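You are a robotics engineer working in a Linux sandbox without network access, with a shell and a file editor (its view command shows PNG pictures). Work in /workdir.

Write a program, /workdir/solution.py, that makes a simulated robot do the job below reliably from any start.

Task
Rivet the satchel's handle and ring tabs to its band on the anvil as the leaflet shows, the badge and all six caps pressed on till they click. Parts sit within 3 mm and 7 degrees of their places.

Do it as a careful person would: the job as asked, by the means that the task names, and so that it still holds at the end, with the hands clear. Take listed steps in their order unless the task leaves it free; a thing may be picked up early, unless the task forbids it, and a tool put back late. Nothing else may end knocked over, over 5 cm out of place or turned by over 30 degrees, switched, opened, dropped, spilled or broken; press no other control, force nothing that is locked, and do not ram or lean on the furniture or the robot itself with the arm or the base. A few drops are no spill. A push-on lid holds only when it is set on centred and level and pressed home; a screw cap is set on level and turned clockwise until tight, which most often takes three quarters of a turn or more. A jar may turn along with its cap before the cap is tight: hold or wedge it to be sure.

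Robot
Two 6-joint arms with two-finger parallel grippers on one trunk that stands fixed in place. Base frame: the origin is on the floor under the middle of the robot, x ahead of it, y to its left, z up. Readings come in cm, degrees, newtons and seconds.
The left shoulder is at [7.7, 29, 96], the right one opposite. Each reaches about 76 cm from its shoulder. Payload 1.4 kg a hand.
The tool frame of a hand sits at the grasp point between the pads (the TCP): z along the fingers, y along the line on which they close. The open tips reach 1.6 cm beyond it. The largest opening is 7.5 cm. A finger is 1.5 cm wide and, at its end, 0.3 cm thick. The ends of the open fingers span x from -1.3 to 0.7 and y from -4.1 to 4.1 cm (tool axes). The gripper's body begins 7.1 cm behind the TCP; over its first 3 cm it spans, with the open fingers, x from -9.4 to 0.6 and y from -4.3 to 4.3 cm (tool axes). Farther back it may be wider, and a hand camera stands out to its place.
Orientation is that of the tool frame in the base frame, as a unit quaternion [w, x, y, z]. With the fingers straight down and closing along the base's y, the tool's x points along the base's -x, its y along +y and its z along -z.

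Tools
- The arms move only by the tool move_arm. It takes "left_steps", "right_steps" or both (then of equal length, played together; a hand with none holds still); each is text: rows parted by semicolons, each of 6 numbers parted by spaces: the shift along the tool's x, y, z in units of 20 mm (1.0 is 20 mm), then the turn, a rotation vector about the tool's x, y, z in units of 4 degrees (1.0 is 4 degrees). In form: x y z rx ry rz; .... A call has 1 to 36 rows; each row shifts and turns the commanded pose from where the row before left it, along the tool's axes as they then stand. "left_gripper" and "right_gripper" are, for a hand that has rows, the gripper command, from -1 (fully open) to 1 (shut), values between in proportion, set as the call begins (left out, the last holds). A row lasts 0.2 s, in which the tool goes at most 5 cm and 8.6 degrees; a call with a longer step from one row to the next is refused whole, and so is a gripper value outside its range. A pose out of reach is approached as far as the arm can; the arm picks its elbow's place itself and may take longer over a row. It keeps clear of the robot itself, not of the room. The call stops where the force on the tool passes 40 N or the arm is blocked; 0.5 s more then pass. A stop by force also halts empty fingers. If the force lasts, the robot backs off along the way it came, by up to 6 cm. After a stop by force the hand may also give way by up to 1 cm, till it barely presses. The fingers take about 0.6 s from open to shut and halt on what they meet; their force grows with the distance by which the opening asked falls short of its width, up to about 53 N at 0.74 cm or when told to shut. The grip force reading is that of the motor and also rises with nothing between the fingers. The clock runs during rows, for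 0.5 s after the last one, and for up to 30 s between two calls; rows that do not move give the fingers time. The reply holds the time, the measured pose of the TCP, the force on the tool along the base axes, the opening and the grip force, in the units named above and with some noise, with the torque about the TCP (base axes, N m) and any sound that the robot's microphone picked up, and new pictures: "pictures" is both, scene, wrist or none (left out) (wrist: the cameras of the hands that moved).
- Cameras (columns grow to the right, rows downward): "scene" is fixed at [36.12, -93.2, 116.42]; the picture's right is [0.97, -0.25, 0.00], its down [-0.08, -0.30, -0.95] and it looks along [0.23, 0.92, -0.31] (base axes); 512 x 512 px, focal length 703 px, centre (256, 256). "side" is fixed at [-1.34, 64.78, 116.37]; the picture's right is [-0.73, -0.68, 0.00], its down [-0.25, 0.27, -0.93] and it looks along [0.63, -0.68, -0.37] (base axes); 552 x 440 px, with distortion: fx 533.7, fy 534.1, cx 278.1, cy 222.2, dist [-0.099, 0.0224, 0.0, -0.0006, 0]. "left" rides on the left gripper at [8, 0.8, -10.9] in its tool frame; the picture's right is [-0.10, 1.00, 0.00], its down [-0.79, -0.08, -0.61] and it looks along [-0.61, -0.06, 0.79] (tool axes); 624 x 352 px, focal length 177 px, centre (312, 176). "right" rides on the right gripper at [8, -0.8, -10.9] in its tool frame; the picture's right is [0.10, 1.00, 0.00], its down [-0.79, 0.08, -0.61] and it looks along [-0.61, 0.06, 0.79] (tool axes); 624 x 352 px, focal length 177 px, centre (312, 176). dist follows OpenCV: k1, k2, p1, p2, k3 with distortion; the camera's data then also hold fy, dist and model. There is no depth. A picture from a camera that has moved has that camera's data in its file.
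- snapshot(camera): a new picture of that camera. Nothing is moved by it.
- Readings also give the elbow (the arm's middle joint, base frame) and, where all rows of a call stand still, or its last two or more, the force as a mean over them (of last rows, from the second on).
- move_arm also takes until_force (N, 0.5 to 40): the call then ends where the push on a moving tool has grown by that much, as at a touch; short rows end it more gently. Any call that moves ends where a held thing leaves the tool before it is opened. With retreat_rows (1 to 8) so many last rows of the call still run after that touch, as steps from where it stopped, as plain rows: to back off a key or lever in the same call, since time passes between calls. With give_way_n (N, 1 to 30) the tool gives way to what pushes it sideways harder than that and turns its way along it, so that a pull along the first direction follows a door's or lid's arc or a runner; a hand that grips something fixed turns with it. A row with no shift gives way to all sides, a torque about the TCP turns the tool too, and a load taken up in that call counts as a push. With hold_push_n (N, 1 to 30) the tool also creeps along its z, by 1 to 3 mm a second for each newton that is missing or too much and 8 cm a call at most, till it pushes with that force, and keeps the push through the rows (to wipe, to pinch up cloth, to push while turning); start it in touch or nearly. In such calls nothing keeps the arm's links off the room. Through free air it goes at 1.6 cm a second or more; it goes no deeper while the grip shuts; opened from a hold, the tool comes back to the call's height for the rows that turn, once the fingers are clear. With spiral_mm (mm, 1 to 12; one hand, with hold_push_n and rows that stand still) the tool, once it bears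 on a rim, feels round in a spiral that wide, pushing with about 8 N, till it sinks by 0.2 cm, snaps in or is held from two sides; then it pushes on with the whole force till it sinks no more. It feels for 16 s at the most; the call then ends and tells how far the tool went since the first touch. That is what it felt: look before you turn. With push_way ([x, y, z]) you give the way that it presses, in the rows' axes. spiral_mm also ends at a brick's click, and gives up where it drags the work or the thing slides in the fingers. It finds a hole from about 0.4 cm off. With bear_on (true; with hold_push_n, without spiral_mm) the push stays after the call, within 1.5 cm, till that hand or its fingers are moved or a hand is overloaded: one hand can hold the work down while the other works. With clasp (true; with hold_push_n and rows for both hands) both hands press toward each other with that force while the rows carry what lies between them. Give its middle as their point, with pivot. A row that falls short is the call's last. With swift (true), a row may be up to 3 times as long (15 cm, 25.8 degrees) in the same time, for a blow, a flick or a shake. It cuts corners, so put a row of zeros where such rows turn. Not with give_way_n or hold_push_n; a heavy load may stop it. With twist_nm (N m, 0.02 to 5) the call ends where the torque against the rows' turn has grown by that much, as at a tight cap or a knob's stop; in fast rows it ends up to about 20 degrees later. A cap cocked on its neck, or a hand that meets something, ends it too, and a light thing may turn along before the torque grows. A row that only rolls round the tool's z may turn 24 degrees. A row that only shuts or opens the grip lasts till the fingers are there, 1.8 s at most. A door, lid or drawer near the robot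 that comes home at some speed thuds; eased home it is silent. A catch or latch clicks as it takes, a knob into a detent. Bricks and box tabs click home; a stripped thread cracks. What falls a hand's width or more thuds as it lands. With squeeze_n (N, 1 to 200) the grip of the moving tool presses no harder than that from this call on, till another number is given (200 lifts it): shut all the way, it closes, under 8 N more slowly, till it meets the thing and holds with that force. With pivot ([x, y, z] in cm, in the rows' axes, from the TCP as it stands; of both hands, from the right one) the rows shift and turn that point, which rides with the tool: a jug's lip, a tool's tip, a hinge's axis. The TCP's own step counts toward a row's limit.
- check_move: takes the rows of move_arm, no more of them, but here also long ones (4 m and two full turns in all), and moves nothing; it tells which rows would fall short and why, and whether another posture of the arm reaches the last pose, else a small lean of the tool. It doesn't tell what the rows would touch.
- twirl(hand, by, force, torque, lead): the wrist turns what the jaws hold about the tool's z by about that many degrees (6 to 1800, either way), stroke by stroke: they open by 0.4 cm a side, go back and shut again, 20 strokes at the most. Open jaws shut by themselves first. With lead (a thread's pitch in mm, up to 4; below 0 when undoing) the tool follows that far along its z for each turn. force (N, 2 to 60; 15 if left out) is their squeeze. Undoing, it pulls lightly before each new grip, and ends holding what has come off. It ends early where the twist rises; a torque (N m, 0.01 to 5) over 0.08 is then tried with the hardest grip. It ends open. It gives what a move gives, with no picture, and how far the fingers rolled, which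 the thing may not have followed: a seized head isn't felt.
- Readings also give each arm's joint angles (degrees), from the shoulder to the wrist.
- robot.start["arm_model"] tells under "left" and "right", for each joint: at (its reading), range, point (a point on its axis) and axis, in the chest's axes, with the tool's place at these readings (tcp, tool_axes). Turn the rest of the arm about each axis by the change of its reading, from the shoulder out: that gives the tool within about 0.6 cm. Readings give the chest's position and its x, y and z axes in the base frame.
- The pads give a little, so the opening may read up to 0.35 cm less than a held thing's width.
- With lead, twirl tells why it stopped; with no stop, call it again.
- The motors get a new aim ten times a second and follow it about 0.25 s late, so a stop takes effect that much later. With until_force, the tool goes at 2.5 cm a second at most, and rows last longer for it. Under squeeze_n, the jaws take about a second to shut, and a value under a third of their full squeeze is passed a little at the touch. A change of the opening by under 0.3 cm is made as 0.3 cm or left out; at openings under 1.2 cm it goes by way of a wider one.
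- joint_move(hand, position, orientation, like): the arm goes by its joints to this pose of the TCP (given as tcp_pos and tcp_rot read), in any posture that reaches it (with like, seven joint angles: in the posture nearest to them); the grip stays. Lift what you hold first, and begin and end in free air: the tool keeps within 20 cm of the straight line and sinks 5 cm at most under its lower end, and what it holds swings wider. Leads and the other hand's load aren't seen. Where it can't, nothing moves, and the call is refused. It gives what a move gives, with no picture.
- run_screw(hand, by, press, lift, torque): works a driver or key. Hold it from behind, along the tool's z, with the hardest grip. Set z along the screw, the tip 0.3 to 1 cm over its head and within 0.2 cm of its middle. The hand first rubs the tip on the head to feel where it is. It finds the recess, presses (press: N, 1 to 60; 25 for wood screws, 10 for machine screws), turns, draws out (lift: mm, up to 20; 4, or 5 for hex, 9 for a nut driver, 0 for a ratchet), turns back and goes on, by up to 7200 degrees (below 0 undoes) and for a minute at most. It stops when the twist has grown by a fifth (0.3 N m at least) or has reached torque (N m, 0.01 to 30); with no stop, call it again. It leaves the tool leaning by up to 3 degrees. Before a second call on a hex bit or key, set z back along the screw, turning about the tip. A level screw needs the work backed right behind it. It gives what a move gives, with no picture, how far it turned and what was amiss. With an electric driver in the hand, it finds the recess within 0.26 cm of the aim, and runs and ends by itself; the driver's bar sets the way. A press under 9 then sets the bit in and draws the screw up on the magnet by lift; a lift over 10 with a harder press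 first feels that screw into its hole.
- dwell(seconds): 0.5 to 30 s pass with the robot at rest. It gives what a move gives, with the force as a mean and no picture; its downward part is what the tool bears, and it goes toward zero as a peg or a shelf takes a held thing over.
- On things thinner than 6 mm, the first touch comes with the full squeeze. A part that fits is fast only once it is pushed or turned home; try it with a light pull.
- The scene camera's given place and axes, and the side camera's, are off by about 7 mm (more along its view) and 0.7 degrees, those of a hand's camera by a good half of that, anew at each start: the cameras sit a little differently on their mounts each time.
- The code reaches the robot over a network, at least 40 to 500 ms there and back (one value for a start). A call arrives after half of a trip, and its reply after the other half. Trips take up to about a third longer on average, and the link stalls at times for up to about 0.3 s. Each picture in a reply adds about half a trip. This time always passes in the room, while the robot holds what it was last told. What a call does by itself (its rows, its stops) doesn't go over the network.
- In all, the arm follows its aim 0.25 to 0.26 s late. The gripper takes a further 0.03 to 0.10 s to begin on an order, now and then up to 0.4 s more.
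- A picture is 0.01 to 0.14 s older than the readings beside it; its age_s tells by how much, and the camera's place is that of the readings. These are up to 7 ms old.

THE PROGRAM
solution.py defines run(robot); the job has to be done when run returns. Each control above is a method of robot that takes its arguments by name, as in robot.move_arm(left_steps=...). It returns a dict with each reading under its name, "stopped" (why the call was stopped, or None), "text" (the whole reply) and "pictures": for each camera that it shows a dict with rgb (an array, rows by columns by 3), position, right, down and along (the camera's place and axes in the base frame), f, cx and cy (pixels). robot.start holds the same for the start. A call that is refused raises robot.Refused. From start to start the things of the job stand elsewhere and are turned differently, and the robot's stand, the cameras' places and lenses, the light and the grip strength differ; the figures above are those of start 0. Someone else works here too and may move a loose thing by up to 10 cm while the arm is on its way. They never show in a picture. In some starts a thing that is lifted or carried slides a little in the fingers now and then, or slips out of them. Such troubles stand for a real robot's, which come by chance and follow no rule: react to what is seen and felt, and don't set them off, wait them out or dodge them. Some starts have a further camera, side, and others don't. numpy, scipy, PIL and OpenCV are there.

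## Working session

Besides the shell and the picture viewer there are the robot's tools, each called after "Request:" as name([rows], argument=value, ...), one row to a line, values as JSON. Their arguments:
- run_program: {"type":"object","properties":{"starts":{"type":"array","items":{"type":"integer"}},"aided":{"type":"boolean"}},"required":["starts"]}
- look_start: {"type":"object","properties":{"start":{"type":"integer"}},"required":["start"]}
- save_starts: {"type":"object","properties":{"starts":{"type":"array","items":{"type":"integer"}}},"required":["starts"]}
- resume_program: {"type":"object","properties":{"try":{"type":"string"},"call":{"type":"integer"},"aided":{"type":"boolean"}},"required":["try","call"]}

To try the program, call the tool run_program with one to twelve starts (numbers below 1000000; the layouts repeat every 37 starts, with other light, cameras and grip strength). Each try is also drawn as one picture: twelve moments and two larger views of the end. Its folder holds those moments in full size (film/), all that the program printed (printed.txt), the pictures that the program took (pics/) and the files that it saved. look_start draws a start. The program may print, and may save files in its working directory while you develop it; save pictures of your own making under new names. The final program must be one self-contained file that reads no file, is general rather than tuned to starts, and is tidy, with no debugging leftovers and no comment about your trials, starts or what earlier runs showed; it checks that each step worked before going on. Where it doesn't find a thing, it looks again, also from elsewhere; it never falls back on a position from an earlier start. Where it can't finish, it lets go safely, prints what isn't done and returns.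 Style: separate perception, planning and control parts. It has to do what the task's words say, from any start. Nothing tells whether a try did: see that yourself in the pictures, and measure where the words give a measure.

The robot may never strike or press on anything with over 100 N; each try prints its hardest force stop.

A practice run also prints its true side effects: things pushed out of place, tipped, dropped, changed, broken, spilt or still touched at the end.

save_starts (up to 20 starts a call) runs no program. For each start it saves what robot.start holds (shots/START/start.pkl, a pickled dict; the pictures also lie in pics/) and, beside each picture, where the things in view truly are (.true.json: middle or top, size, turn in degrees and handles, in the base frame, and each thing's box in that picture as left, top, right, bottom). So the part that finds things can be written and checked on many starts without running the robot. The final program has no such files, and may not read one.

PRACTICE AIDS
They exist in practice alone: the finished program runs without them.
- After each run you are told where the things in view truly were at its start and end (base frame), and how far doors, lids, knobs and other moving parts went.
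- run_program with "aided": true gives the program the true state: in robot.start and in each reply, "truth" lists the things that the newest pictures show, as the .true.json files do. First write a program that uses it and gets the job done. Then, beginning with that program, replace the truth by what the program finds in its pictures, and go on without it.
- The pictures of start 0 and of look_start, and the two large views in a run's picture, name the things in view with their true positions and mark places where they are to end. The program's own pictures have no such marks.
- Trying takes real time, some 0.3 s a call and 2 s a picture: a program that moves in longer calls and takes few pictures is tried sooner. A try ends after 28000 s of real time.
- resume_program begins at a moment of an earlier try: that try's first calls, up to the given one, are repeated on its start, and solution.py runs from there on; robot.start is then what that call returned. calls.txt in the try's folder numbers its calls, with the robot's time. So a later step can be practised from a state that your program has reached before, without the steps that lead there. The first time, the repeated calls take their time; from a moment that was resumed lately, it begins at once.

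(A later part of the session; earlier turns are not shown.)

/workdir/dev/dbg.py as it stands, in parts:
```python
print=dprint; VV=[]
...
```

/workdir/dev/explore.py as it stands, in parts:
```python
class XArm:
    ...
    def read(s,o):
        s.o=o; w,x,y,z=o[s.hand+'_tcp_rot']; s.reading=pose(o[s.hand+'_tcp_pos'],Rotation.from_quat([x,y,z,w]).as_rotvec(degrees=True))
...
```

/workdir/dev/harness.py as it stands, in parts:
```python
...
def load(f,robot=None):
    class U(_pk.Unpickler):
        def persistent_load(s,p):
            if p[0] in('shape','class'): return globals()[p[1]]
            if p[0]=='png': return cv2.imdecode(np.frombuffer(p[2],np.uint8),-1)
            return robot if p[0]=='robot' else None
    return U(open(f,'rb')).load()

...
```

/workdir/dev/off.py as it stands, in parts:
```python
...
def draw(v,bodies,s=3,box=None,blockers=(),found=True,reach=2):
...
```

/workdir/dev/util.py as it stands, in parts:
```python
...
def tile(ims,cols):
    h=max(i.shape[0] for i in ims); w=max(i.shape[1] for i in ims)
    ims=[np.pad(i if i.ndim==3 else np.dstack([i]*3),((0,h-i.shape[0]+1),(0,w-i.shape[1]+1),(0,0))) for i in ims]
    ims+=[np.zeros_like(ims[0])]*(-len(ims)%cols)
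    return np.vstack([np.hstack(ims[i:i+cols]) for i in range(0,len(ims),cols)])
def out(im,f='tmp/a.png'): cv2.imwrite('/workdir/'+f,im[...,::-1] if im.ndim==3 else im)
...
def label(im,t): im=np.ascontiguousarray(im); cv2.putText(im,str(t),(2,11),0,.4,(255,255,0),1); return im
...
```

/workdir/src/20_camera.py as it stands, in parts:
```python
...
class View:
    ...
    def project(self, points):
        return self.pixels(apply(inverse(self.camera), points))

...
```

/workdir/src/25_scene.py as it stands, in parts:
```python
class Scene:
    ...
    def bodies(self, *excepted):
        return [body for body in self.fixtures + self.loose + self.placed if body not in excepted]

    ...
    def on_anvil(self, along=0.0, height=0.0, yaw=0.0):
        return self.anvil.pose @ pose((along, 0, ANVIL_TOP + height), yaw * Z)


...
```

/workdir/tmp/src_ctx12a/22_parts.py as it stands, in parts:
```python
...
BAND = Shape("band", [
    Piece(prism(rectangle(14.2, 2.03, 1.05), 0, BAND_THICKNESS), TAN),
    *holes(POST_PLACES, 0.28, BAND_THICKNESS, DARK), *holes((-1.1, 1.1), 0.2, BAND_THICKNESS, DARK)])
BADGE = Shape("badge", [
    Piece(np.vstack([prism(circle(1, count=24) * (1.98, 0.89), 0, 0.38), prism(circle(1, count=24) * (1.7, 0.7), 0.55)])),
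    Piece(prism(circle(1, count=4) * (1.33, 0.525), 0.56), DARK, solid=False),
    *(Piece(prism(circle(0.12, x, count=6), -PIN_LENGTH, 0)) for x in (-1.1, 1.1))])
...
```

```bash
cd /workdir && for s in 37 39 48; do echo "=== $s"; awk '/PLAN badge/{f=1} f{print} /STEP DONE the badge/{exit}' runs/046_start$s/dev.txt | grep -v "in hand" | head -60 | cut -c1-200; done
```

```text
=== 37
PLAN badge at 0.0 cm from  badge [39.3  2.3 75.4]->[52.  -1.7 77.2] right cost 3.9 tilt 35->35 az 56->90 at [0.3 0.  0.5]
 seen [ 0.04 -0.03 -0.    0.   -0.   -0.36] [0.8, 0.85, 0.8, 0.8] None
  belies 20 0.80
 at grasp err [ 0.01 -0.03  0.03  0.18 -0.25  0.11] [-0.21 -0.19  0.26]
 shut w 1.66 of 1.76 []
  belies 16 1.00
   dab [-0.02 -0.1  -0.14] seen [ 0.   -0.1  -0.07  0.07  0.2  -0.17] h 77.28 [0.8 0.5 3. ]
   levelled [ 0.   -0.12  0.05] None
   dab [ 0.2  -0.23 -0.03] seen [ 0.2  -0.22 -0.01 -0.09  0.   -0.2 ] h 77.37 [-0.6 -1.   3.5]
   dab [ 0.13 -0.09 -0.06] seen [ 0.06 -0.01 -0.07 -0.06  0.12 -0.08] h 77.34 [1.1 0.4 2.7]
   dab [-0.09  0.14 -0.09] seen [-0.05  0.12 -0.06  0.19  0.1   0.09] h 77.32 [-1.  -0.4  2.4]
   dab [-0.06  0.   -0.07] seen [-0.05  0.01 -0.06  0.24 -0.21  0.06] h 77.32 [-0.9 -0.5  2.2]
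   dab [-0.01  0.07 -0.03] seen [-0.01  0.04 -0.06  0.04  0.09  0.02] h 77.36 [-1.3 -0.5  2.7]
   dab [-0.06  0.14 -0.06] seen [-0.04  0.11 -0.07  0.13 -0.03  0.12] h 77.34 [0.8 0.4 2.4]
   dab [-0.08  0.   -0.08] seen [-0.05 -0.03 -0.06  0.29  0.09  0.08] h 77.33 [-0.8 -0.6  2.4]
   dab [-0.02  0.15 -0.06] seen [ 0.    0.14 -0.06  0.29 -0.09  0.1 ] h 77.34 [-0.1 -0.1  2. ]
   dab [-0.18 -0.33 -0.09] seen [-0.16 -0.35  0.   -0.75  0.37 -0.36] h 77.39 [0.9 0.3 3.3]
   levelled [ 0.   -0.06  0.02] None
   dab [ 0.23 -0.2  -0.01] seen [ 0.23 -0.21  0.01 -0.64 -0.   -0.35] h 77.39 [1.2 0.4 3.5]
   dab [ 0.14 -0.11 -0.06] seen [ 0.13 -0.09 -0.04 -0.54 -0.07  0.15] h 77.34 [0.5 0.  2.4]
   dab [-0.09  0.12 -0.07] seen [-0.08  0.11 -0.05 -0.5   0.24  0.06] h 77.32 [-0.4 -0.3  3.2]
  DABS badge right 11
 RESULT badge at 0.0 cm from  q 0.98 [ 0.07 -0.01  0.01  0.19 -0.04  0.79] None call 427
PUSH badge [51.9 -1.9 77.2]->[51.9 -1.9 77.2] right cost 6.3 tilt 24->24 az 31->31 at [ 0.3 -0.5  0.8] r 54
   on top [-0.08  0.06  0.08] [-1.6  -0.61  3.73] 0.35
   press 20 [-0.01  0.02  0.08] [0.12 0.37 2.52] []
    HEARD heard: snap call 436
   press 25 [ 0.02  0.02 -0.01] [-0.12  0.24  2.18] ['heard: snap']
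  SNAP badge True 25
STEP DONE the badge at 0.0 cm from the anvil's middle call 437 real 1574
=== 39
PLAN badge at 0.0 cm from  badge [30.9  8.6 75.4]->[46.4  8.8 77.2] left cost 2.4 tilt 5->5 az -121->-90 at [-0.3  0.   0.1]
 seen [-0.02  0.01 -0.    0.   -0.    0.33] [0.96] None
  belies 26 0.96
 at grasp err [ 0.08 -0.05  0.05 -0.23 -0.36 -0.17] [ 0.45 -0.33  0.41]
 shut w 1.68 of 1.76 []
  belies 22 0.95
   dab [-0.08  0.05 -0.21] seen [-0.05  0.09 -0.18 -0.09  0.27  0.18] h 77.25 [-1.1  0.3  3. ]
   levelled [0.01 0.12 0.16] None
   dab [ 0.16  0.07 -0.02] seen [ 0.16  0.07  0.    0.36 -0.19  0.21] h 77.43 [ 0.2 -0.4  4.4]
   dab [-0.01  0.01 -0.  ] seen [-0.   -0.02  0.01 -0.31 -0.08  0.07] h 77.44 [ 0.9 -0.7  4.8]
   dab [ 0.02 -0.09 -0.06] seen [ 0.04 -0.06 -0.04  0.36 -0.19  0.14] h 77.38 [ 0.4 -0.4  4.1]
   dab [-0.04 -0.05 -0.06] seen [-0.01 -0.01 -0.04 -0.24  0.02  0.08] h 77.36 [-1.   0.5  3.3]
   dab [-0.03  0.05 -0.01] seen [-0.05  0.04 -0.03 -0.36  0.08  0.04] h 77.40 [ 0.7 -0.4  4.6]
   dab [ 0.02 -0.05 -0.02] seen [-0.03 -0.07 -0.03 -0.37  0.05  0.04] h 77.41 [ 0.8 -0.6  4.5]
   dab [-0.04 -0.07 -0.05] seen [-0.01 -0.08 -0.04 -0.45 -0.05 -0.05] h 77.38 [ 0.8 -0.8  5.3]
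   dab [0.06 0.01 0.01] seen [ 0.09  0.01  0.   -0.85 -0.1  -0.16] h 77.44 [ 1.  -0.8  3.7]
   dab [-0.3   0.09 -0.05] seen [-0.28  0.11  0.01  0.11  0.22  0.13] h 77.45 [-0.3  0.5  3.7]
   levelled [0.   0.01 0.02] None
   dab [-0.05 -0.14 -0.05] seen [-0.06 -0.1  -0.02  0.79  0.03  0.1 ] h 77.42 [ 1.  -0.5  3.2]
   dab [ 0.01 -0.15 -0.  ] seen [ 0.   -0.1  -0.01  0.21 -0.11  0.07] h 77.45 [ 0.3 -0.2  3.4]
   dab [-0.03 -0.01 -0.03] seen [ 0.   -0.   -0.01 -0.01 -0.18  0.03] h 77.42 [ 0.7 -0.7  3.8]
   dab [-0.04 -0.05 -0.02] seen [-0.03 -0.07 -0.02 -0.01  0.04 -0.06] h 77.43 [ 1.2 -0.9  3. ]
   dab [0.06 0.04 0.03] seen [ 0.03  0.06 -0.    0.11  0.19 -0.05] h 77.48 [ 0.7 -0.1  2. ]
   dab [-0.04 -0.03  0.01] seen [-0.03 -0.07  0.03 -0.14 -0.09  0.  ] h 77.47 [ 0.5 -0.8  3.2]
   dab [ 0.02 -0.05 -0.02] seen [ 0.03 -0.04 -0.02 -0.49  0.05 -0.1 ] h 77.43 [ 0.1 -0.5  3.6]
   dab [ 0.11  0.1  -0.04] seen [ 0.08  0.08 -0.02 -0.24  0.07 -0.03] h 77.41 [ 1.2 -0.8  3.3]
   dab [-0.08 -0.08 -0.04] seen [-0.05 -0.09  0.02 -0.22 -0.19  0.14] h 77.48 [ 1.2 -0.6  3.7]
   levelled [0.   0.01 0.01] None
   dab [-0.08 -0.19 -0.03] seen [-0.09 -0.17  0.01  0.42 -0.33 -0.18] h 77.46 [ 0.6 -0.6  2.8]
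   dab [ 0.01 -0.11 -0.01] seen [ 0.05 -0.08  0.02 -0.2  -0.36 -0.07] h 77.46 [ 0.8 -0.5  3.6]
   dab [ 0.03 -0.05  0.02] seen [ 0.07 -0.03  0.03 -0.25 -0.31 -0.02] h 77.47 [-0.6  0.3  2.2]
   dab [ 0.   -0.03  0.01] seen [-0.02 -0.07  0.02 -0.24 -0.19 -0.16] h 77.46 [-0.1 -0.6  2.8]
   dab [ 0.12  0.09 -0.01] seen [ 0.1   0.05 -0.   -0.28 -0.33  0.07] h 77.43 [ 0.5 -0.5  4.4]
   dab [-0.1  -0.07  0.02] seen [-0.09 -0.08  0.03 -0.3  -0.26  0.04] h 77.46 [-0.9  0.1  2.4]
   dab [-0.02 -0.    0.02] seen [ 0.01 -0.    0.03 -0.16 -0.23  0.06] h 77.46 [ 0.7 -0.9  3.4]
   dab [0.08 0.15 0.05] seen [ 0.07  0.12  0.04  0.06 -0.37  0.13] h 77.48 [ 0.8 -0.5  2.8]
   dab [-0.12 -0.07 -0.07] seen [-0.09 -0.08  0.03 -0.19  0.32 -0.04] h 77.44 [-0.  -0.1  1.9]
   levelled [0.   0.01 0.02] None
   dab [-0.06 -0.12  0.  ] seen [-0.08 -0.12  0.04  0.54  0.13  0.12] h 77.48 [ 0.9 -0.7  3.6]
   dab [ 0.04 -0.04  0.01] seen [ 0.09 -0.    0.04  0.01 -0.19  0.13] h 77.46 [-0.1  0.3  3.2]
   dab [0.15 0.   0.05] seen [ 0.15 -0.05  0.06 -0.41 -0.34  0.06] h 77.48 [-0.9  0.4  2. ]
   dab [ 0.03 -0.11  0.03] seen [ 0.03 -0.17  0.05 -0.27 -0.13 -0.15] h 77.46 [-0.4  0.1  2.4]
   dab [0.12 0.1  0.07] seen [ 0.09  0.12  0.05 -0.41  0.02  0.15] h 77.49 [ 1.  -0.5  3.5]
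   dab [-0.1  -0.07  0.03] seen [-0.07 -0.08  0.05 -0.36 -0.05 -0.17] h 77.46 [ 0.6 -0.2  2.9]
   dab [0.06 0.06 0.06] seen [ 0.05  0.07  0.07 -0.26  0.08  0.01] h 77.48 [-0.6  0.2  2.6]
   dab [0.01 0.11 0.06] seen [-0.01  0.11  0.04 -0.29  0.03  0.08] h 77.47 [ 0.9 -0.1  3.4]
TROUBLE the badge does not go into its place call 583
PLAN badge at 0.0 cm from  badge [30.9  8.6 75.4]->[46.4  8.8 77.2] left cost 2.4 tilt 5->5 az -120->-90 at [-0.3  0.   0.1]
 seen [-0.08 -0.11  0.    0.   -0.   -0.29] [1.0] None
  belies 26 1.00
 at grasp err [-0.07 -0.04 -0.03  0.09  0.01 -0.02] [0.2  0.38 0.62]
 shut w 1.71 of 1.76 []
  belies 26 1.00
   dab [-0.01  0.19 -0.19] seen [ 0.02  0.18 -0.14 -0.2   0.1   0.31] h 77.28 [ 0.2 -0.   2.9]
   levelled [0.01 0.1  0.13] None
   dab [0.21 0.06 0.12] seen [ 0.2   0.05  0.13 -0.05 -0.2   0.29] h 77.58 [ 1.2 -1.1  3.9]
   dab [0.07 0.   0.12] seen [ 0.09  0.02  0.14 -0.16 -0.23 -0.11] h 77.57 [-0.4 -0.   3.6]
   dab [0.08 0.02 0.11] seen [ 0.08  0.03  0.13 -0.16 -0.27 -0.04] h 77.55 [ 0.8 -0.5  4.3]
   dab [-0.03 -0.08  0.12] seen [-0.   -0.08  0.13 -0.21 -0.32 -0.04] h 77.55 [-0.3  0.1  3.1]
   dab [ 0.1  -0.01  0.11] seen [ 0.13 -0.02  0.13 -0.28 -0.36 -0.01] h 77.54 [-1.1  0.4  2.8]
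=== 48
PLAN badge at 0.0 cm from  badge [40.4 -0.8 75.4]->[46.8  4.6 77.2] left cost 2.6 tilt 15->15 az -95->-90 at [-0.3  0.   0.3]
 seen [ 0.05  0.   -0.    0.    0.   -0.5 ] [1.0] None
  belies 25 1.00
 at grasp err [ 0.07  0.11 -0.02  0.28  0.    0.16] [-0.9   1.22  0.09]
 shut w 1.68 of 1.76 []
  belies 22 1.00
   dab [-0.14 -0.   -0.18] seen [-0.11 -0.02 -0.12 -0.04  0.24  0.29] h 77.24 [-0.3  0.1  2.4]
   levelled [0.01 0.12 0.11] None
   dab [ 0.17 -0.04 -0.04] seen [ 0.18 -0.03  0.    0.25 -0.33  0.17] h 77.36 [-1.2  0.4  2.3]
   dab [ 0.07 -0.11  0.02] seen [ 0.08 -0.14  0.01 -0.54 -0.5   0.04] h 77.40 [ 0.9 -0.4  3.2]
   dab [ 0.04 -0.02 -0.02] seen [ 0.05  0.01 -0.   -0.1  -0.18 -0.06] h 77.37 [ 1.1 -0.5  3.1]
   dab [-0.05 -0.06  0.02] seen [-0.05 -0.07  0.01 -0.42 -0.35 -0.11] h 77.40 [-1.2  0.2  2.3]
   dab [ 0.    0.07 -0.02] seen [ 0.01  0.03  0.   -0.35 -0.21 -0.04] h 77.37 [-0.2 -0.1  3.4]
   dab [ 0.03 -0.03 -0.01] seen [ 0.06 -0.01  0.   -0.32 -0.29  0.  ] h 77.37 [ 0.7 -0.2  3.1]
   dab [-0.   -0.11  0.02] seen [ 0.01 -0.13  0.01 -0.24 -0.37 -0.11] h 77.39 [ 1.2 -0.9  3.3]
   dab [0.02 0.07 0.01] seen [ 0.05  0.07  0.01 -0.26 -0.41 -0.13] h 77.38 [-0.3  0.   1.8]
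   dab [-0.21  0.12 -0.03] seen [-0.17  0.07  0.02 -0.12  0.15 -0.01] h 77.39 [-1.2  0.4  2.2]
   levelled [0. 0. 0.] None
   dab [ 0.01 -0.14 -0.03] seen [ 0.06 -0.13  0.01  0.35 -0.1   0.02] h 77.36 [-0.9  0.5  2.2]
   dab [ 0.01 -0.03 -0.  ] seen [ 0.02 -0.02  0.01 -0.08  0.06 -0.07] h 77.37 [0.4 0.  2.6]
   dab [0.07 0.01 0.04] seen [ 0.09  0.04  0.02  0.03 -0.02  0.07] h 77.41 [ 0.2 -0.   2.8]
   dab [0.08 0.01 0.01] seen [ 0.07 -0.03  0.01 -0.36 -0.19 -0.14] h 77.39 [ 0.1 -0.2  2.1]
   dab [ 0.12  0.12 -0.01] seen [ 0.08  0.08  0.01 -0.14 -0.14  0.12] h 77.37 [-0.3  0.3  3. ]
   dab [ 0.03 -0.07 -0.02] seen [ 0.06 -0.06  0.02 -0.05 -0.09  0.07] h 77.35 [ 0.4 -0.3  3.3]
   dab [ 0.07 -0.07  0.02] seen [ 0.09 -0.09  0.02 -0.3  -0.3  -0.01] h 77.37 [ 1.3 -0.7  3.3]
   dab [0.1  0.13 0.03] seen [ 0.1   0.11  0.02 -0.19 -0.32  0.37] h 77.38 [ 1.1 -0.6  3.4]
   dab [-0.18  0.19 -0.07] seen [-0.2   0.14  0.02  0.48  0.24  0.14] h 77.38 [0.  0.2 2.5]
   levelled [0.   0.02 0.02] None
   dab [ 0.01 -0.15 -0.01] seen [ 0.04 -0.14  0.04  0.61 -0.05 -0.14] h 77.39 [-1.3  0.4  2.8]
   dab [-0.01 -0.1   0.03] seen [ 0.04 -0.04  0.04 -0.08 -0.09 -0.21] h 77.41 [ 0.4 -0.4  3.4]
   dab [0.02 0.04 0.02] seen [ 0.01  0.02  0.04  0.08 -0.01  0.12] h 77.40 [-0.4  0.6  1.4]
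   dab [ 0.03 -0.11  0.03] seen [ 0.02 -0.14  0.04 -0.04 -0.05 -0.1 ] h 77.39 [-0.2  0.1  2.5]
   dab [0.22 0.3  0.13] seen [ 0.37  0.34  0.22  0.26 -0.96  0.08] h 77.49 [0.3 0.1 1.7]
   dab [ 0.   -0.01  0.08] seen [-0.06 -0.01  0.04  0.11  0.03  0.06] h 77.40 [ 1.2 -0.6  3.1]
   dab [-0.01  0.03  0.07] seen [-0.03  0.02  0.04  0.01  0.04  0.2 ] h 77.41 [0.4 0.1 2.7]
   dab [0.04 0.05 0.06] seen [-0.01 -0.    0.05 -0.17  0.03  0.12] h 77.41 [ 0.8 -0.2  3.3]
   dab [-0.12  0.03 -0.02] seen [-0.11 -0.01  0.05  0.38  0.37  0.02] h 77.40 [-1.2  0.5  2.7]
   levelled [-0.   -0.01 -0.01] None
   dab [-0.04 -0.17 -0.01] seen [-0.04 -0.17  0.02  0.52 -0.02 -0.11] h 77.37 [-0.1  0.1  3.2]
   dab [ 0.1  -0.02  0.03] seen [ 0.13  0.01  0.03  0.14 -0.04  0.03] h 77.39 [-0.5  0.2  2.5]
   dab [-0.04 -0.02  0.02] seen [-0.01  0.01  0.02  0.18 -0.03  0.07] h 77.38 [ 0.8 -0.5  4.3]
   dab [-0.03 -0.06  0.02] seen [-0.04 -0.07  0.03 -0.   -0.07 -0.21] h 77.38 [ 1.  -0.4  3.5]
   dab [0.08 0.23 0.02] seen [ 0.07  0.2   0.03  0.09 -0.1   0.35] h 77.37 [ 0.6 -0.1  3.9]
   dab [-0.05 -0.1   0.03] seen [-0.05 -0.1   0.03 -0.18  0.01 -0.31] h 77.38 [-0.   0.   3.8]
   dab [0.19 0.04 0.  ] seen [ 0.18 -0.02  0.03 -0.23 -0.21  0.09] h 77.35 [-1.   0.4  2.7]
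   dab [0.11 0.09 0.04] seen [ 0.07  0.08  0.03  0.25 -0.07  0.21] h 77.38 [ 1.1 -0.5  5. ]
TROUBLE the badge does not go into its place call 452
PLAN badge at 0.0 cm from  badge [40.3 -0.8 75.4]->[46.8  4.6 77.2] left cost 2.6 tilt 15->15 az -96->-90 at [-0.3  0.   0.3]
 seen [ 0.04 -0.04 -0.    0.   -0.    0.4 ] [1.0] None
  belies 25 1.00
 at grasp err [-0.02 -0.09 -0.08  0.06  0.07 -0.16] [ 0.66 -0.35  0.08]
 shut w 1.68 of 1.76 []
  belies 20 1.00
   dab [-0.04 -0.04 -0.16] seen [-0.04 -0.07 -0.09  0.18  0.28 -0.08] h 77.27 [-0.8  0.3  3.3]
   levelled [0.01 0.1  0.09] None
   dab [-0.01 -0.09 -0.03] seen [ 0.01 -0.03 -0.01  0.38  0.35  0.13] h 77.36 [ 0.7 -0.3  3.3]
   dab [ 0.07 -0.06  0.02] seen [ 0.07 -0.08  0.06 -0.15 -0.28  0.11] h 77.41 [-0.2 -0.5  3.8]
   dab [ 0.03 -0.07  0.02] seen [ 0.06 -0.06  0.05  0.04 -0.19  0.03] h 77.38 [-0.3  0.2  3.9]
   dab [-0.01 -0.08  0.01] seen [ 0.01 -0.08  0.04 -0.2  -0.21 -0.09] h 77.35 [ 0.3 -0.3  4.6]
   dab [-0.02  0.06  0.05] seen [ 0.    0.06  0.06 -0.84 -0.13  0.05] h 77.38 [-0.2  0.3  4.2]
```

```bash
cd /workdir && cat > tmp/bd.py <<'E'
import glob,re,sys
for f in sorted(glob.glob('/workdir/runs/0[34]*/dev.txt')):
    L=open(f).read().split('\n'); on=False
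    for i,l in enumerate(L):
        if l.startswith('PLAN'):
            on=l.startswith('PLAN badge')
            if on: print(f.split('/')[3], l[l.find(']->')+3:][:90]); lev=[]; last=''; n=0
        if not on: continue
        if 'levelled' in l: lev.append(l.strip()[9:40])
        if l.strip().startswith('dab'): last=l.strip(); n+=1
        if 'DABS' in l or 'TROUBLE' in l: print('     ',l.strip()[:50],n,lev[:1],last[last.find('seen'):][:60])
        if 'RESULT' in l or 'SNAP' in l or 'KICK' in l: print('        ',l.strip()[:130])
E
python3 tmp/bd.py | tail -150
```

```text
         SNAP badge True 29
040_start9 [47.   9.3 77.2] left cost 2.4 tilt 10->10 az 64->-90 at [0.3 0.  0.2]
      DABS badge left 5 6 ['[-0.   -0.01 -0.01] None'] ]
         SNAPHELD badge True 33 tilt 10 r 46 w 1.66 [-0.06  0.06 -0.05 -0.   -0.16 -0.14]
         RESULT badge at 0.0 cm from  q 0.99 [ 0.08  0.02 -0.12 -0.53 -0.79 -0.69] None call 287
042_start16 [36.8  3.6 77.2] left cost 2.4 tilt 5->5 az -79->-90 at [-0.3  0.   0.1]
      DABS badge left 1 21 ['[0.   0.01 0.01] None'] seen [-0.11  0.1  -0.15  0.14  0.37  0.48] h 77.30 [ 0.4 -0.
         RESULT badge at 0.0 cm from  q 0.89 [ 0.03  0.17  0.08 -0.65 -0.32 -1.44] None call 430
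042_start16 [36.8  3.6 77.2] left cost 4.0 tilt 4->5 az -92->-90 at [-0.2  0.   0.1]
      DABS badge left 3 24 ['[-0. -0. -0.] None'] seen [ 0.01  0.1  -0.13 -0.19 -0.18 -0.15] h 77.28 [-0.   0.
         RESULT badge at 0.0 cm from  q 0.88 [-0.1  -0.1   0.1  -0.45 -1.52 -0.47] None call 475
         SNAP badge True 20
042_start2 [46.4  8.9 77.2] left cost 2.4 tilt 5->5 az -122->-90 at [-0.3  0.   0.1]
      TROUBLE the badge does not go into its place call  38 ['[0.01 0.12 0.15] None'] seen [-0.04 -0.06  0.01 -0.64 -0.26 -0.06] h 77.43 [ 0.6 -0.
042_start2 [46.4  8.9 77.2] left cost 2.4 tilt 5->5 az -120->-90 at [-0.3  0.   0.1]
      TROUBLE the badge does not go into its place call  37 ['[0.04 0.5  0.43] None'] seen [-0.02  0.09  0.04 -0.37 -0.13  0.09] h 77.41 [-1.   0.
042_start2 [46.4  8.9 77.2] left cost 2.4 tilt 5->5 az 45->-90 at [0.3 0.  0.1]
      DABS badge left 2 23 ['[0.04 0.37 0.47] None'] seen [-0.08 -0.05 -0.11 -0.35  0.01 -0.08] h 77.32 [ 0.6 -0.
         RESULT badge at 0.0 cm from  q 0.50 [ 0.   -0.2   0.91 -2.04  6.34  1.89] None call 701
042_start2 [46.4  8.9 77.2] left cost 2.5 tilt 14->10 az -89->-90 at [0.3 0.  0.2]
      TROUBLE a badge is not where it should be call 713 0 [] 
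042_start2 [46.4  8.9 77.2] left cost 4.2 tilt 20->20 az 81->-90 at [0.3 0.  0.3]
      TROUBLE a badge is not where it should be call 722 0 [] 
042_start2 [46.4  8.9 77.2] left cost 6.4 tilt 5->5 az -52->-90 at [-0.3  0.   0.1]
      TROUBLE a badge is not where it should be call 745 0 [] 
042_start2 [46.4  8.9 77.2] left cost 5.5 tilt 15->15 az 81->-90 at [0.3 0.  0.3]
      TROUBLE a badge is not where it should be call 850 0 [] 
042_start25 [57.5 -3.2 77.2] right cost 3.5 tilt 35->35 az 38->45 at [0.3 0.  0.5]
      DABS badge right 2 23 ['[-0.03 -0.03  0.02] None'] seen [-0.03 -0.09 -0.1   0.54 -0.51 -0.03] h 77.24 [-0.5 -0.
         RESULT badge at 0.0 cm from  q 0.86 [ 0.09  0.01  0.02 -1.91 -2.12  1.1 ] None call 659
         SNAP badge True 25
042_start3 [46.6  9.2 77.2] left cost 2.4 tilt 5->5 az -90->-90 at [-0.3  0.   0.1]
      DABS badge left 1 22 ['[0.02 0.11 0.15] None'] seen [-0.03  0.03 -0.19 -0.03 -0.01  0.17] h 77.21 [-0.   0.
         RESULT badge at 0.0 cm from  q 0.99 [-0.    0.01  0.04 -0.2  -1.41 -0.39] None call 363
         SNAP badge True 29
042_start4 [47.3 -6.1 77.2] right cost 2.6 tilt 15->15 az 98->90 at [0.3 0.  0.3]
      TROUBLE the badge does not go into its place call  56 ['[ 0.   -0.07  0.06] None'] seen [-0.07  0.07  0.    0.15 -0.09 -0.03] h 77.35 [-0.7 -0.
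042_start4 [47.3 -6.1 77.2] right cost 2.6 tilt 15->15 az 98->90 at [0.3 0.  0.3]
      TROUBLE the badge does not go into its place call  56 ['[ 0.   -0.03  0.02] None'] seen [-0.1   0.12  0.01  0.    0.07  0.13] h 77.37 [-1.5 -0.
042_start4 [47.3 -6.1 77.2] right cost 2.6 tilt 15->15 az 96->90 at [0.3 0.  0.3]
      TROUBLE the badge does not go into its place call  56 ['[ 0.01 -0.08  0.08] None'] seen [-0.02  0.05  0.    0.19  0.21 -0.04] h 77.33 [-0.4  0.
042_start4 [47.3 -6.1 77.2] right cost 2.6 tilt 15->15 az 97->90 at [0.3 0.  0.3]
      TROUBLE the badge does not go into its place call  56 ['[ 0.   -0.02  0.02] None'] seen [-0.1   0.1   0.01  0.19 -0.45  0.2 ] h 77.35 [1.6 0.6 
042_start4 [47.3 -6.1 77.2] right cost 2.6 tilt 15->15 az 96->90 at [0.3 0.  0.3]
042_start5 [56.8  3.8 77.2] left cost 6.5 tilt 35->35 az 8->-0 at [ 0.  -0.3  0.5]
      TROUBLE the badge does not go into its place call  21 ['[-0.  0.  0.] None'] seen [-0.91  0.43 -0.19  0.89  1.88 -0.24] h 77.17 [-1.8  0.
042_start5 [56.8  3.8 77.2] left cost 6.5 tilt 35->35 az 8->-0 at [ 0.  -0.3  0.5]
      TROUBLE the badge does not go into its place call  56 ['[-0.28  0.02  0.13] None'] seen [-0.02 -0.05 -0.01  0.28  0.63  0.03] h 77.31 [-1.4  1.
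042_start5 [56.8  3.8 77.2] left cost 6.5 tilt 35->35 az 8->-0 at [ 0.  -0.3  0.5]
      TROUBLE a badge is not where it should be call 501 0 [] 
042_start9 [47.   9.3 77.2] left cost 2.4 tilt 10->10 az 67->-90 at [0.3 0.  0.2]
      DABS badge left 1 22 ['[0.   0.05 0.05] None'] seen [ 0.02  0.17 -0.12 -0.02 -0.09  0.21] h 77.33 [ 0.7 -0.
         RESULT badge at 0.0 cm from  q 0.99 [ 0.06  0.33  0.17  0.03 -0.8  -0.76] None call 473
042_start9 [47.   9.3 77.2] left cost 3.6 tilt 5->5 az -90->-90 at [0.3 0.  0.1]
      DABS badge left 9 31 ['[0.   0.03 0.03] None'] seen [-0.06 -0.04 -0.13  0.25  0.23  0.07] h 77.35 [-0.2 -0.
         RESULT badge at 0.0 cm from  q 0.99 [ 0.12 -0.    0.1  -0.68 -1.88  0.11] None call 530
         SNAP badge True 29
045_start10 [42.6 -6.  77.2] right cost 2.4 tilt 5->5 az 98->90 at [0.3 0.  0.1]
      DABS badge right 1 2 ['[ 0.01 -0.04  0.05] None'] seen [ 0.07  0.03 -0.12 -0.35 -0.12 -0.05] h 77.34 [0.2 0.8 
         RESULT badge at 0.0 cm from  q 0.43 [-0.18 -0.02  0.62  7.48 22.15 19.33] None call 310
045_start10 [42.6 -6.  77.2] left cost 6.3 tilt 35->40 az -69->-90 at [-0.3  0.   0.5]
      TROUBLE a badge is not where it should be call 313 0 [] 
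045_start10 [42.6 -6.  77.2] left cost 5.2 tilt 25->25 az 75->-90 at [0.3 0.  0.4]
      TROUBLE a badge is not where it should be call 330 0 [] 
      TROUBLE a badge is not where it should be call 621 0 [] 
      TROUBLE the right arm was stopped on its way call  0 [] 
      TROUBLE the right arm was stopped on its way call  0 [] 
      TROUBLE the right arm was stopped on its way call  0 [] 
      TROUBLE the right arm was stopped on its way call  0 [] 
045_start13 [42.4  4.5 77.2] left cost 2.5 tilt 15->15 az -69->-90 at [-0.3  0.   0.3]
      DABS badge left 2 3 ['[0.01 0.13 0.12] None'] seen [ 0.04  0.09 -0.14  0.1   0.27  0.07] h 77.24 [-0.4  0.
         RESULT badge at 0.0 cm from  q 0.99 [-0.    0.04  0.   -0.29  0.6  -0.11] None call 331
         SNAP badge True 33
045_start3 [46.5  9.1 77.2] left cost 2.4 tilt 5->5 az -90->-90 at [-0.3  0.   0.1]
      TROUBLE the badge does not go into its place call  30 ['[0.01 0.1  0.13] None'] seen [ 0.02  0.08  0.06 -0.13  0.08  0.11] h 77.37 [ 1.2 -0.
045_start3 [46.5  9.1 77.2] left cost 2.4 tilt 5->5 az -90->-90 at [-0.3  0.   0.1]
      DABS badge left 1 2 ['[0.06 0.52 0.42] None'] seen [ 0.47  0.04 -0.07 -3.   -0.08  0.14] h 77.25 [0.4 0.5 
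         RESULT badge at 0.0 cm from  q 0.50 [ 0.08  0.17  0.44 -4.39 -3.87  2.79] None call 390
045_start3 [46.5  9.1 77.2] left cost 2.8 tilt 10->5 az -87->-90 at [-0.3  0.   0.1]
      TROUBLE a badge is not where it should be call 400 0 [] 
045_start3 [46.5  9.1 77.2] left cost 4.0 tilt 15->15 az 99->-90 at [0.3 0.  0.3]
      TROUBLE a badge is not where it should be call 424 0 [] 
      TROUBLE no hand gets at a badge call 686 0 [] 
      TROUBLE no hand gets at a badge call 687 0 [] 
      TROUBLE no hand gets at a badge call 688 0 [] 
      TROUBLE no hand gets at a badge call 689 0 [] 
045_start6 [42.3 14.  77.2] left cost 2.5 tilt 0->0 az -62->-90 at [-0.3  0.   0.1]
      DABS badge left 1 2 ['[0.01 0.06 0.09] None'] seen [ 0.04  0.03 -0.09  0.25 -0.07 -0.02] h 77.28 [-0.8  0.
         RESULT badge at 0.0 cm from  q 0.98 [ 0.07  0.06  0.01 -0.52 -0.66 -0.61] None call 457
         SNAP badge True 33
045_start9 [47.   9.3 77.2] left cost 2.4 tilt 10->10 az 64->-90 at [0.3 0.  0.2]
      DABS badge left 2 3 ['[0.01 0.13 0.14] None'] seen [-0.01 -0.06 -0.1  -0.46 -0.29 -0.01] h 77.32 [-0.9  0.
         RESULT badge at 0.0 cm from  q 1.00 [ 0.03  0.03  0.   -0.87 -0.34  0.03] None call 410
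         SNAP badge True 29
046_start37 [52.  -1.7 77.2] right cost 3.9 tilt 35->35 az 56->90 at [0.3 0.  0.5]
      DABS badge right 11 13 ['[ 0.   -0.12  0.05] None'] seen [-0.08  0.11 -0.05 -0.5   0.24  0.06] h 77.32 [-0.4 -0.
         RESULT badge at 0.0 cm from  q 0.98 [ 0.07 -0.01  0.01  0.19 -0.04  0.79] None call 427
         SNAP badge True 25
046_start39 [46.4  8.8 77.2] left cost 2.4 tilt 5->5 az -121->-90 at [-0.3  0.   0.1]
      TROUBLE the badge does not go into its place call  36 ['[0.01 0.12 0.16] None'] seen [-0.01  0.11  0.04 -0.29  0.03  0.08] h 77.47 [ 0.9 -0.
046_start39 [46.4  8.8 77.2] left cost 2.4 tilt 5->5 az -120->-90 at [-0.3  0.   0.1]
      TROUBLE the badge does not go into its place call  36 ['[0.01 0.1  0.13] None'] seen [ 0.12  0.08  0.04 -0.28 -0.37  0.09] h 77.44 [-0.4  0.
046_start39 [46.4  8.8 77.2] left cost 2.4 tilt 5->5 az -120->-90 at [-0.3  0.   0.1]
      DABS badge left 14 16 ['[0.01 0.07 0.1 ] None'] seen [-0.24 -0.17  0.02  0.07  0.47  0.14] h 77.37 [-0.2 -0.
         RESULT badge at 0.0 cm from  q 0.43 [ 0.21 -0.18 -0.31  3.55 -4.29  5.91] None call 715
      TROUBLE a badge is not where it should be call 715 16 ['[0.01 0.07 0.1 ] None'] seen [-0.24 -0.17  0.02  0.07  0.47  0.14] h 77.37 [-0.2 -0.
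046_start45 [41.7 14.5 77.2] left cost 2.4 tilt 5->5 az -57->-90 at [-0.3  0.   0.1]
      DABS badge left 1 2 ['[0.   0.07 0.09] None'] seen [ 0.03  0.1  -0.15  0.36  0.09 -0.03] h 77.22 [-0.8  0.
         RESULT badge at 0.0 cm from  q 0.97 [ 0.03  0.01  0.01 -0.76 -0.79 -0.26] None call 539
         SNAP badge True 20
046_start48 [46.8  4.6 77.2] left cost 2.6 tilt 15->15 az -95->-90 at [-0.3  0.   0.3]
      TROUBLE the badge does not go into its place call  36 ['[0.01 0.12 0.11] None'] seen [ 0.07  0.08  0.03  0.25 -0.07  0.21] h 77.38 [ 1.1 -0.
046_start48 [46.8  4.6 77.2] left cost 2.6 tilt 15->15 az -96->-90 at [-0.3  0.   0.3]
      DABS badge left 20 23 ['[0.01 0.1  0.09] None'] seen [-0.15 -0.1  -0.07 -0.02  0.93 -0.08] h 77.25 [ 0.7 -0.
         RESULT badge at 0.0 cm from  q 0.36 [ -0.33  -0.06   0.67  -5.37  22.83 -12.47] None call 522
      TROUBLE a badge is not where it should be call 522 23 ['[0.01 0.1  0.09] None'] seen [-0.15 -0.1  -0.07 -0.02  0.93 -0.08] h 77.25 [ 0.7 -0.
046_start48 [46.8  4.6 77.2] left cost 7.5 tilt 15->15 az -87->-90 at [-0.3  0.   0.3]
      TROUBLE a badge is not where it should be call 802 0 [] 
046_start48 [46.8  4.6 77.2] left cost 3.9 tilt 25->25 az -101->-90 at [-0.3  0.   0.4]
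      TROUBLE a badge is not where it should be call 904 0 [] 
046_start48 [46.8  4.6 77.2] right cost 3.3 tilt 30->30 az 16->90 at [0.3 0.  0.4]
      TROUBLE the badge does not go into its place call  36 ['[ 0.01 -0.13  0.07] None'] seen [-0.12  0.1   0.03 -0.83  0.48  0.09] h 77.44 [ 0.2 -0.
046_start48 [46.8  4.6 77.2] right cost 3.3 tilt 30->30 az 15->90 at [0.3 0.  0.4]
      DABS badge right 12 14 ['[-0.05  0.63 -0.28] None'] seen [-0.   -0.22  0.05 -1.29  0.65 -0.28] h 77.39 [-2.1 -2.
         RESULT badge at 0.0 cm from  q 0.99 [  0.03  -0.15   0.3    0.1  -17.03  -0.22] None call 1067
046_start48 [46.8  4.6 77.2] left cost 6.1 tilt 32->15 az 0->0 at [ 0.  -0.3  0.3]
      DABS badge left 1 2 ['[ 0.13 -0.01 -0.11] None'] seen [ 0.15  0.03 -0.05 -0.11  1.11  0.1 ] h 77.28 [ 0.8 -0.
         RESULT badge at 0.0 cm from  q 0.62 [-0.   -0.09  0.37  4.4  -0.17 -9.24] None call 1093
      TROUBLE a badge is not where it should be call 109 2 ['[ 0.13 -0.01 -0.11] None'] seen [ 0.15  0.03 -0.05 -0.11  1.11  0.1 ] h 77.28 [ 0.8 -0.
046_start62 [57.6 -3.3 77.2] right cost 3.5 tilt 35->35 az 39->45 at [0.3 0.  0.5]
      DABS badge right 1 2 ['[-0.06 -0.07  0.04] T-est [ 0.1'] seen [ 0.07  0.02 -0.11  0.1  -0.02  0.09] h 77.26 [-1.4 -0.
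         RESULT badge at 0.0 cm from  q 0.43 [  0.38  -0.49   0.99 -17.98 -18.83   1.32] T [64.8, -6.5, 74.4] y159 t19 call 502
      TROUBLE a badge is not where it should be call 502 2 ['[-0.06 -0.07  0.04] T-est [ 0.1'] seen [ 0.07  0.02 -0.11  0.1  -0.02  0.09] h 77.26 [-1.4 -0.
046_start62 [57.6 -3.3 77.2] right cost 3.5 tilt 35->35 az 143->45 at [-0.3  0.   0.5]
      TROUBLE a badge is not where it should be call 526 0 [] 
046_start62 [57.6 -3.3 77.2] right cost 3.7 tilt 35->35 az 142->45 at [-0.3  0.   0.5]
      TROUBLE a badge is not where it should be call 614 0 [] 
046_start62 [57.6 -3.3 77.2] right cost 3.6 tilt 35->35 az 141->45 at [-0.3  0.   0.5]
      TROUBLE a badge is not where it should be call 781 0 [] 
046_start62 [57.6 -3.3 77.2] right cost 3.5 tilt 35->35 az 134->45 at [-0.3  0.   0.5]
      TROUBLE a badge is not where it should be call 888 0 [] 
046_start62 [57.6 -3.3 77.2] right cost 3.5 tilt 35->35 az 133->45 at [-0.3  0.   0.5]
      TROUBLE a badge is not where it should be call 977 0 [] 
046_start62 [57.6 -3.3 77.2] right cost 3.5 tilt 35->35 az 135->45 at [-0.3  0.   0.5]
      TROUBLE a badge is not where it should be call 108 0 [] 
046_start65 [52.2 -1.3 77.2] right cost 3.7 tilt 35->35 az 91->90 at [0.3 0.  0.5]
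         KICK ['stopped in row 2 (right hand): the force on the tool passed its limit at 40 N (the readings are from after the stop); the c
      DABS badge right 19 14 ['[ 0.01 -0.07  0.03] None'] seen [-0.13  0.2  -0.06  0.35 -0.07  0.45] h 77.30 [-0.4  0.
         RESULT badge at 0.0 cm from  q 0.91 [ 0.06  0.    0.02 -0.14  0.8  -0.22] None call 471
         SNAP badge True 25
```

```bash
cd /workdir && grep -n "STEP DONE\|RESULT" runs/046_start39/dev.txt | cut -c1-170 | head -30; ls runs/046_start39/v | tr '\n' ' ' | cut -c1-3000; cat dev/util.py
```

```text
85: RESULT post at 12.1 cm from  q 0.88 [ 0.    0.1   0.06 -4.06  1.21 -0.  ] T [47.5, 21.1, 77.2] y100 t0 call 216
86: RESULT post at 9.6 cm from t q 0.83 [ 0.    0.06  0.04  3.15  1.14 -0.  ] T [47.5, 18.5, 77.2] y-120 t0 call 216
87: RESULT post at 7.5 cm from t q 0.82 [-0.01  0.08  0.09 -1.95  1.25 -0.  ] T [47.5, 16.5, 77.2] y-44 t0 call 216
88:STEP DONE the post at 12.1 cm from the anvil's middle call 216 real 693
126: RESULT post at 12.1 cm from  q 0.80 [-0.    0.09  0.06 -3.57  1.66  0.  ] T [47.5, 21.1, 77.2] y100 t0 call 278
127: RESULT post at 9.6 cm from t q 0.86 [0.01 0.06 0.05 3.04 0.63 0.  ] T [47.5, 18.5, 77.2] y-120 t0 call 278
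128: RESULT post at 7.5 cm from t q 0.85 [-0.01  0.08  0.09 -1.69  1.08 -0.  ] T [47.5, 16.5, 77.2] y-44 t0 call 278
129:STEP DONE the post at 12.1 cm from the anvil's middle call 278 real 844
180: RESULT post at -12.1 cm from q 0.69 [ 0.02 -0.08  0.05 -2.78  0.93 -0.01] T [47.6, -3.1, 77.2] y-40 t0 call 457
181: RESULT post at -9.6 cm from  q 0.77 [ 0.02 -0.1   0.03  1.79 -0.09 -0.  ] T [47.5, -0.7, 77.2] y-39 t0 call 457
182: RESULT post at -7.5 cm from  q 0.66 [ 0.02 -0.06  0.03 -0.3  -1.94  0.  ] T [47.5, 1.5, 77.2] y-163 t0 call 457
183:STEP DONE the post at -12.1 cm from the anvil's middle call 457 real 1352
222: RESULT strip at 0.0 cm from  q 0.84 [ 0.09  0.04  0.04 -0.06  1.72 -0.07] T [47.6, 9.0, 76.7] y-90 t0 call 496
224:  gleam 0.47  gleam 0.48  gleam 0.47  gleam 0.47  gleam 0.57  gleam 0.47  gleam 0.51  gleam 0.51  gleam 0.51  gleam 0.47  gleam 0.43  gleam 0.45  gleam 0.45  gleam 0.
238: RESULT band at 0.0 cm from t q 0.79 [-0.03 -0.05 -0.03 -0.2  -0.46  0.23] T [47.4, 8.8, 76.9] y-90 t0 call 521
239:STEP DONE the band at 0.0 cm from the anvil's middle call 521 real 1555
467: RESULT badge at 0.0 cm from  q 0.43 [ 0.21 -0.18 -0.31  3.55 -4.29  5.91] None call 715
0024.pkl 0027.pkl 0029.pkl 0031.pkl 0033.pkl 0035.pkl 0037.pkl 0040.pkl 0042.pkl 0044.pkl 0046.pkl 0049.pkl 0051.pkl 0053.pkl 0055.pkl 0058.pkl 0060.pkl 0062.pkl 0065.pkl 0067.pkl 0070.pkl 0072.pkl 0074.pkl 0077.pkl 0079.pkl 0082.pkl 0085.pkl 0087.pkl 0090.pkl 0092.pkl 0094.pkl 0096.pkl 0098.pkl 0101.pkl 0103.pkl 0105.pkl 0107.pkl 0109.pkl 0111.pkl 0113.pkl 0115.pkl 0118.pkl 0120.pkl 0123.pkl 0125.pkl 0132.pkl 0134.pkl 0137.pkl 0146.pkl 0148.pkl 0151.pkl 0153.pkl 0156.pkl 0166.pkl 0168.pkl 0179.pkl 0181.pkl 0184.pkl 0197.pkl 0211.pkl 0213.pkl 0216.pkl 0219.pkl 0221.pkl 0226.pkl 0228.pkl 0231.pkl 0241.pkl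 0243.pkl 0252.pkl 0254.pkl 0257.pkl 0267.pkl 0269.pkl 0273.pkl 0275.pkl 0278.pkl 0281.pkl 0283.pkl 0294.pkl 0296.pkl 0299.pkl 0305.pkl 0308.pkl 0310.pkl 0312.pkl 0315.pkl 0317.pkl 0319.pkl 0322.pkl 0324.pkl 0326.pkl 0328.pkl 0331.pkl 0333.pkl 0336.pkl 0338.pkl 0340.pkl 0342.pkl 0344.pkl 0346.pkl 0348.pkl 0350.pkl 0352.pkl 0354.pkl 0356.pkl 0358.pkl 0361.pkl 0363.pkl 0365.pkl 0368.pkl 0371.pkl 0373.pkl 0375.pkl 0377.pkl 0380.pkl 0382.pkl 0384.pkl 0408.pkl 0410.pkl 0413.pkl 0415.pkl 0418.pkl 0421.pkl 0423.pkl 0426.pkl 0428.pkl 0431.pkl 0433.pkl 0436.pkl 0438.pkl 0441.pkl 0453.pkl 0455.pkl 0457.pkl 0460.pkl 0462.pkl 0465.pkl 0467.pkl 0470.pkl 0472.pkl 0473.pkl 0474.pkl 0475.pkl 0476.pkl 0477.pkl 0478.pkl 0479.pkl 0482.pkl 0484.pkl 0490.pkl 0492.pkl 0494.pkl 0496.pkl 0498.pkl 0500.pkl 0503.pkl 0505.pkl 0508.pkl 0510.pkl 0515.pkl 0517.pkl 0519.pkl 0521.pkl 0524.pkl 0526.pkl 0529.pkl 0531.pkl 0534.pkl 0536.pkl 0537.pkl 0538.pkl 0539.pkl 0540.pkl 0541.pkl 0542.pkl 0543.pkl 0544.pkl 0547.pkl 0549.pkl 0550.pkl 0551.pkl 0552.pkl 0553.pkl 0554.pkl 0555.pkl 0556.pkl 0557.pkl 0560.pkl 0562.pkl 0563.pkl 0564.pkl 0565.pkl 0566.pkl 0567.pkl 0568.pkl 0569.pkl 0570.pkl 0573.pkl 0575.pkl 0576.pkl 0577.pkl 0578.pkl 0579.pkl 0580.pkl 0581.pkl 0582.pkl 0583.pkl 0586.pkl 0589.pkl 0599.pkl 0601.pkl 0604.pkl 0606.pkl 0609.pkl 0611.pkl 0612.pkl 0613.pkl 0614.pkl 0615.pkl 0616.pkl 0617.pkl 0618.pkl 0619.pkl 0622.pkl 0624.pkl 0625.pkl 0626.pkl 0627.pkl 0628.pkl 0629.pkl 0630.pkl 0631.pkl 0632.pkl 0635.pkl 0637.pkl 0638.pkl 0639.pkl 0640.pkl 0641.pkl 0642.pkl 0643.pkl 0644.pkl 0645.pkl 0648.pkl 0650.pkl 0651.pkl 0652.pkl 0653.pkl 0654.pkl 0655.pkl 0656.pkl 0657.pkl 0658.pkl 0661.pkl 0664.pkl 0673.pkl 0675.pkl 0679.pkl 0681.pkl 0684.pkl 0686.pkl 0687.pkl 0688.pkl 0689.pkl 0690.pkl 0691.pkl 0692.pkl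 0693.pkl 0694.pkl 0697.pkl 0699.pkl 0700.pkl 0701.pkl 0702.pkl 0703.pkl 0704.pkl 0705.pkl 0710.pkl 0712.pkl 0715.pkl 0718.pkl 0720.pkl 0723.pkl 0725.pkl 0728.pkl 0731.pkl 0733.pkl 0735.pkl 0737.pkl 0739.pkl 0741.pkl 0743.pkl 0745.pkl 0748.pkl 0750.pkl 0752.pkl 0754.pkl 0756.pkl 0759.pkl 0762.pkl 0764.pkl 0767.pkl 0769.pkl 0771.pkl 0773.pkl 0776.pkl 0778.pkl 0802.pkl 0804.pkl 0806.pkl 0808.pkl 0811.pkl 0814.pkl 0816.pkl 0818.pkl 0820.pkl 0823.pkl 0826.pkl 0828.pkl 0830.pkl 0832.pkl 0835.pkl 0838.pkl 0840.pkl 0842.pkl 0845.pkl 0848.pkl 0850.pkl 0853.pkl 0855.pkl 0857.pkl 0859.pkl 086
import pickle, cv2, numpy as np, glob, json, os, sys, time
np.set_printoptions(precision=3,suppress=True,linewidth=170)
def loadlog(run):
    L=pickle.load(open(run+'/log.pkl','rb'))
    for n,k,o in L:
        for p in o.get('pictures',{}).values(): p['rgb']=cv2.imdecode(p['rgb'],1)
    return L
def tile(ims,cols):
    h=max(i.shape[0] for i in ims); w=max(i.shape[1] for i in ims)
    ims=[np.pad(i if i.ndim==3 else np.dstack([i]*3),((0,h-i.shape[0]+1),(0,w-i.shape[1]+1),(0,0))) for i in ims]
    ims+=[np.zeros_like(ims[0])]*(-len(ims)%cols)
    return np.vstack([np.hstack(ims[i:i+cols]) for i in range(0,len(ims),cols)])
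def out(im,f='tmp/a.png'): cv2.imwrite('/workdir/'+f,im[...,::-1] if im.ndim==3 else im)
def u8(a,lo=0,hi=1): return np.clip((a-lo)/(hi-lo)*255,0,255).astype(np.uint8)
def zoom(im,s): return cv2.resize(im,None,fx=s,fy=s,interpolation=cv2.INTER_CUBIC)
def label(im,t): im=np.ascontiguousarray(im); cv2.putText(im,str(t),(2,11),0,.4,(255,255,0),1); return im
def pic(d,n,h):
    k=sum(1 for l in open('/workdir/runs/%s/log.txt'%d) if l.startswith('## ') and 'pictures' in l and int(l.split()[1])<=n)
    F=sorted(glob.glob('/workdir/runs/%s/pics/*.png'%d)); F=[f for f in F if '/000_' not in f]
    return cv2.imread(F[k-1])
```

```bash
cd /workdir && cat > tmp/z2.py <<'E'
exec(open('/workdir/dev/off.py').read())
# zoom with overlay: RUN along half n...
ims=[]; al=float(sys.argv[2]); h=int(sys.argv[3])
for n in map(int,sys.argv[4:]):
    S=load('/workdir/runs/%s/v/%04d.pkl'%(sys.argv[1],n)); v=S['v']; sc=S['sc']
    c=np.clip(v.project(sc.on_anvil(al,.6)[:3,3]),h,[624-h,352-h]); s=max(1,480//(2*h))
    B=[b for b in sc.placed if b.shape in (BAND,BADGE)]+([S['held']] if S['held'] else [])
    im=draw(v,B,s=s,box=(c[0]-h,c[1]-h,c[0]+h,c[1]+h),blockers=sc.bodies())
    ims.append(label(im,n))
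out(tile(ims,3))
E
python3 tmp/z2.py 046_start39 0 48 531 534 536 538 540 547
```

```text
(no output)
```

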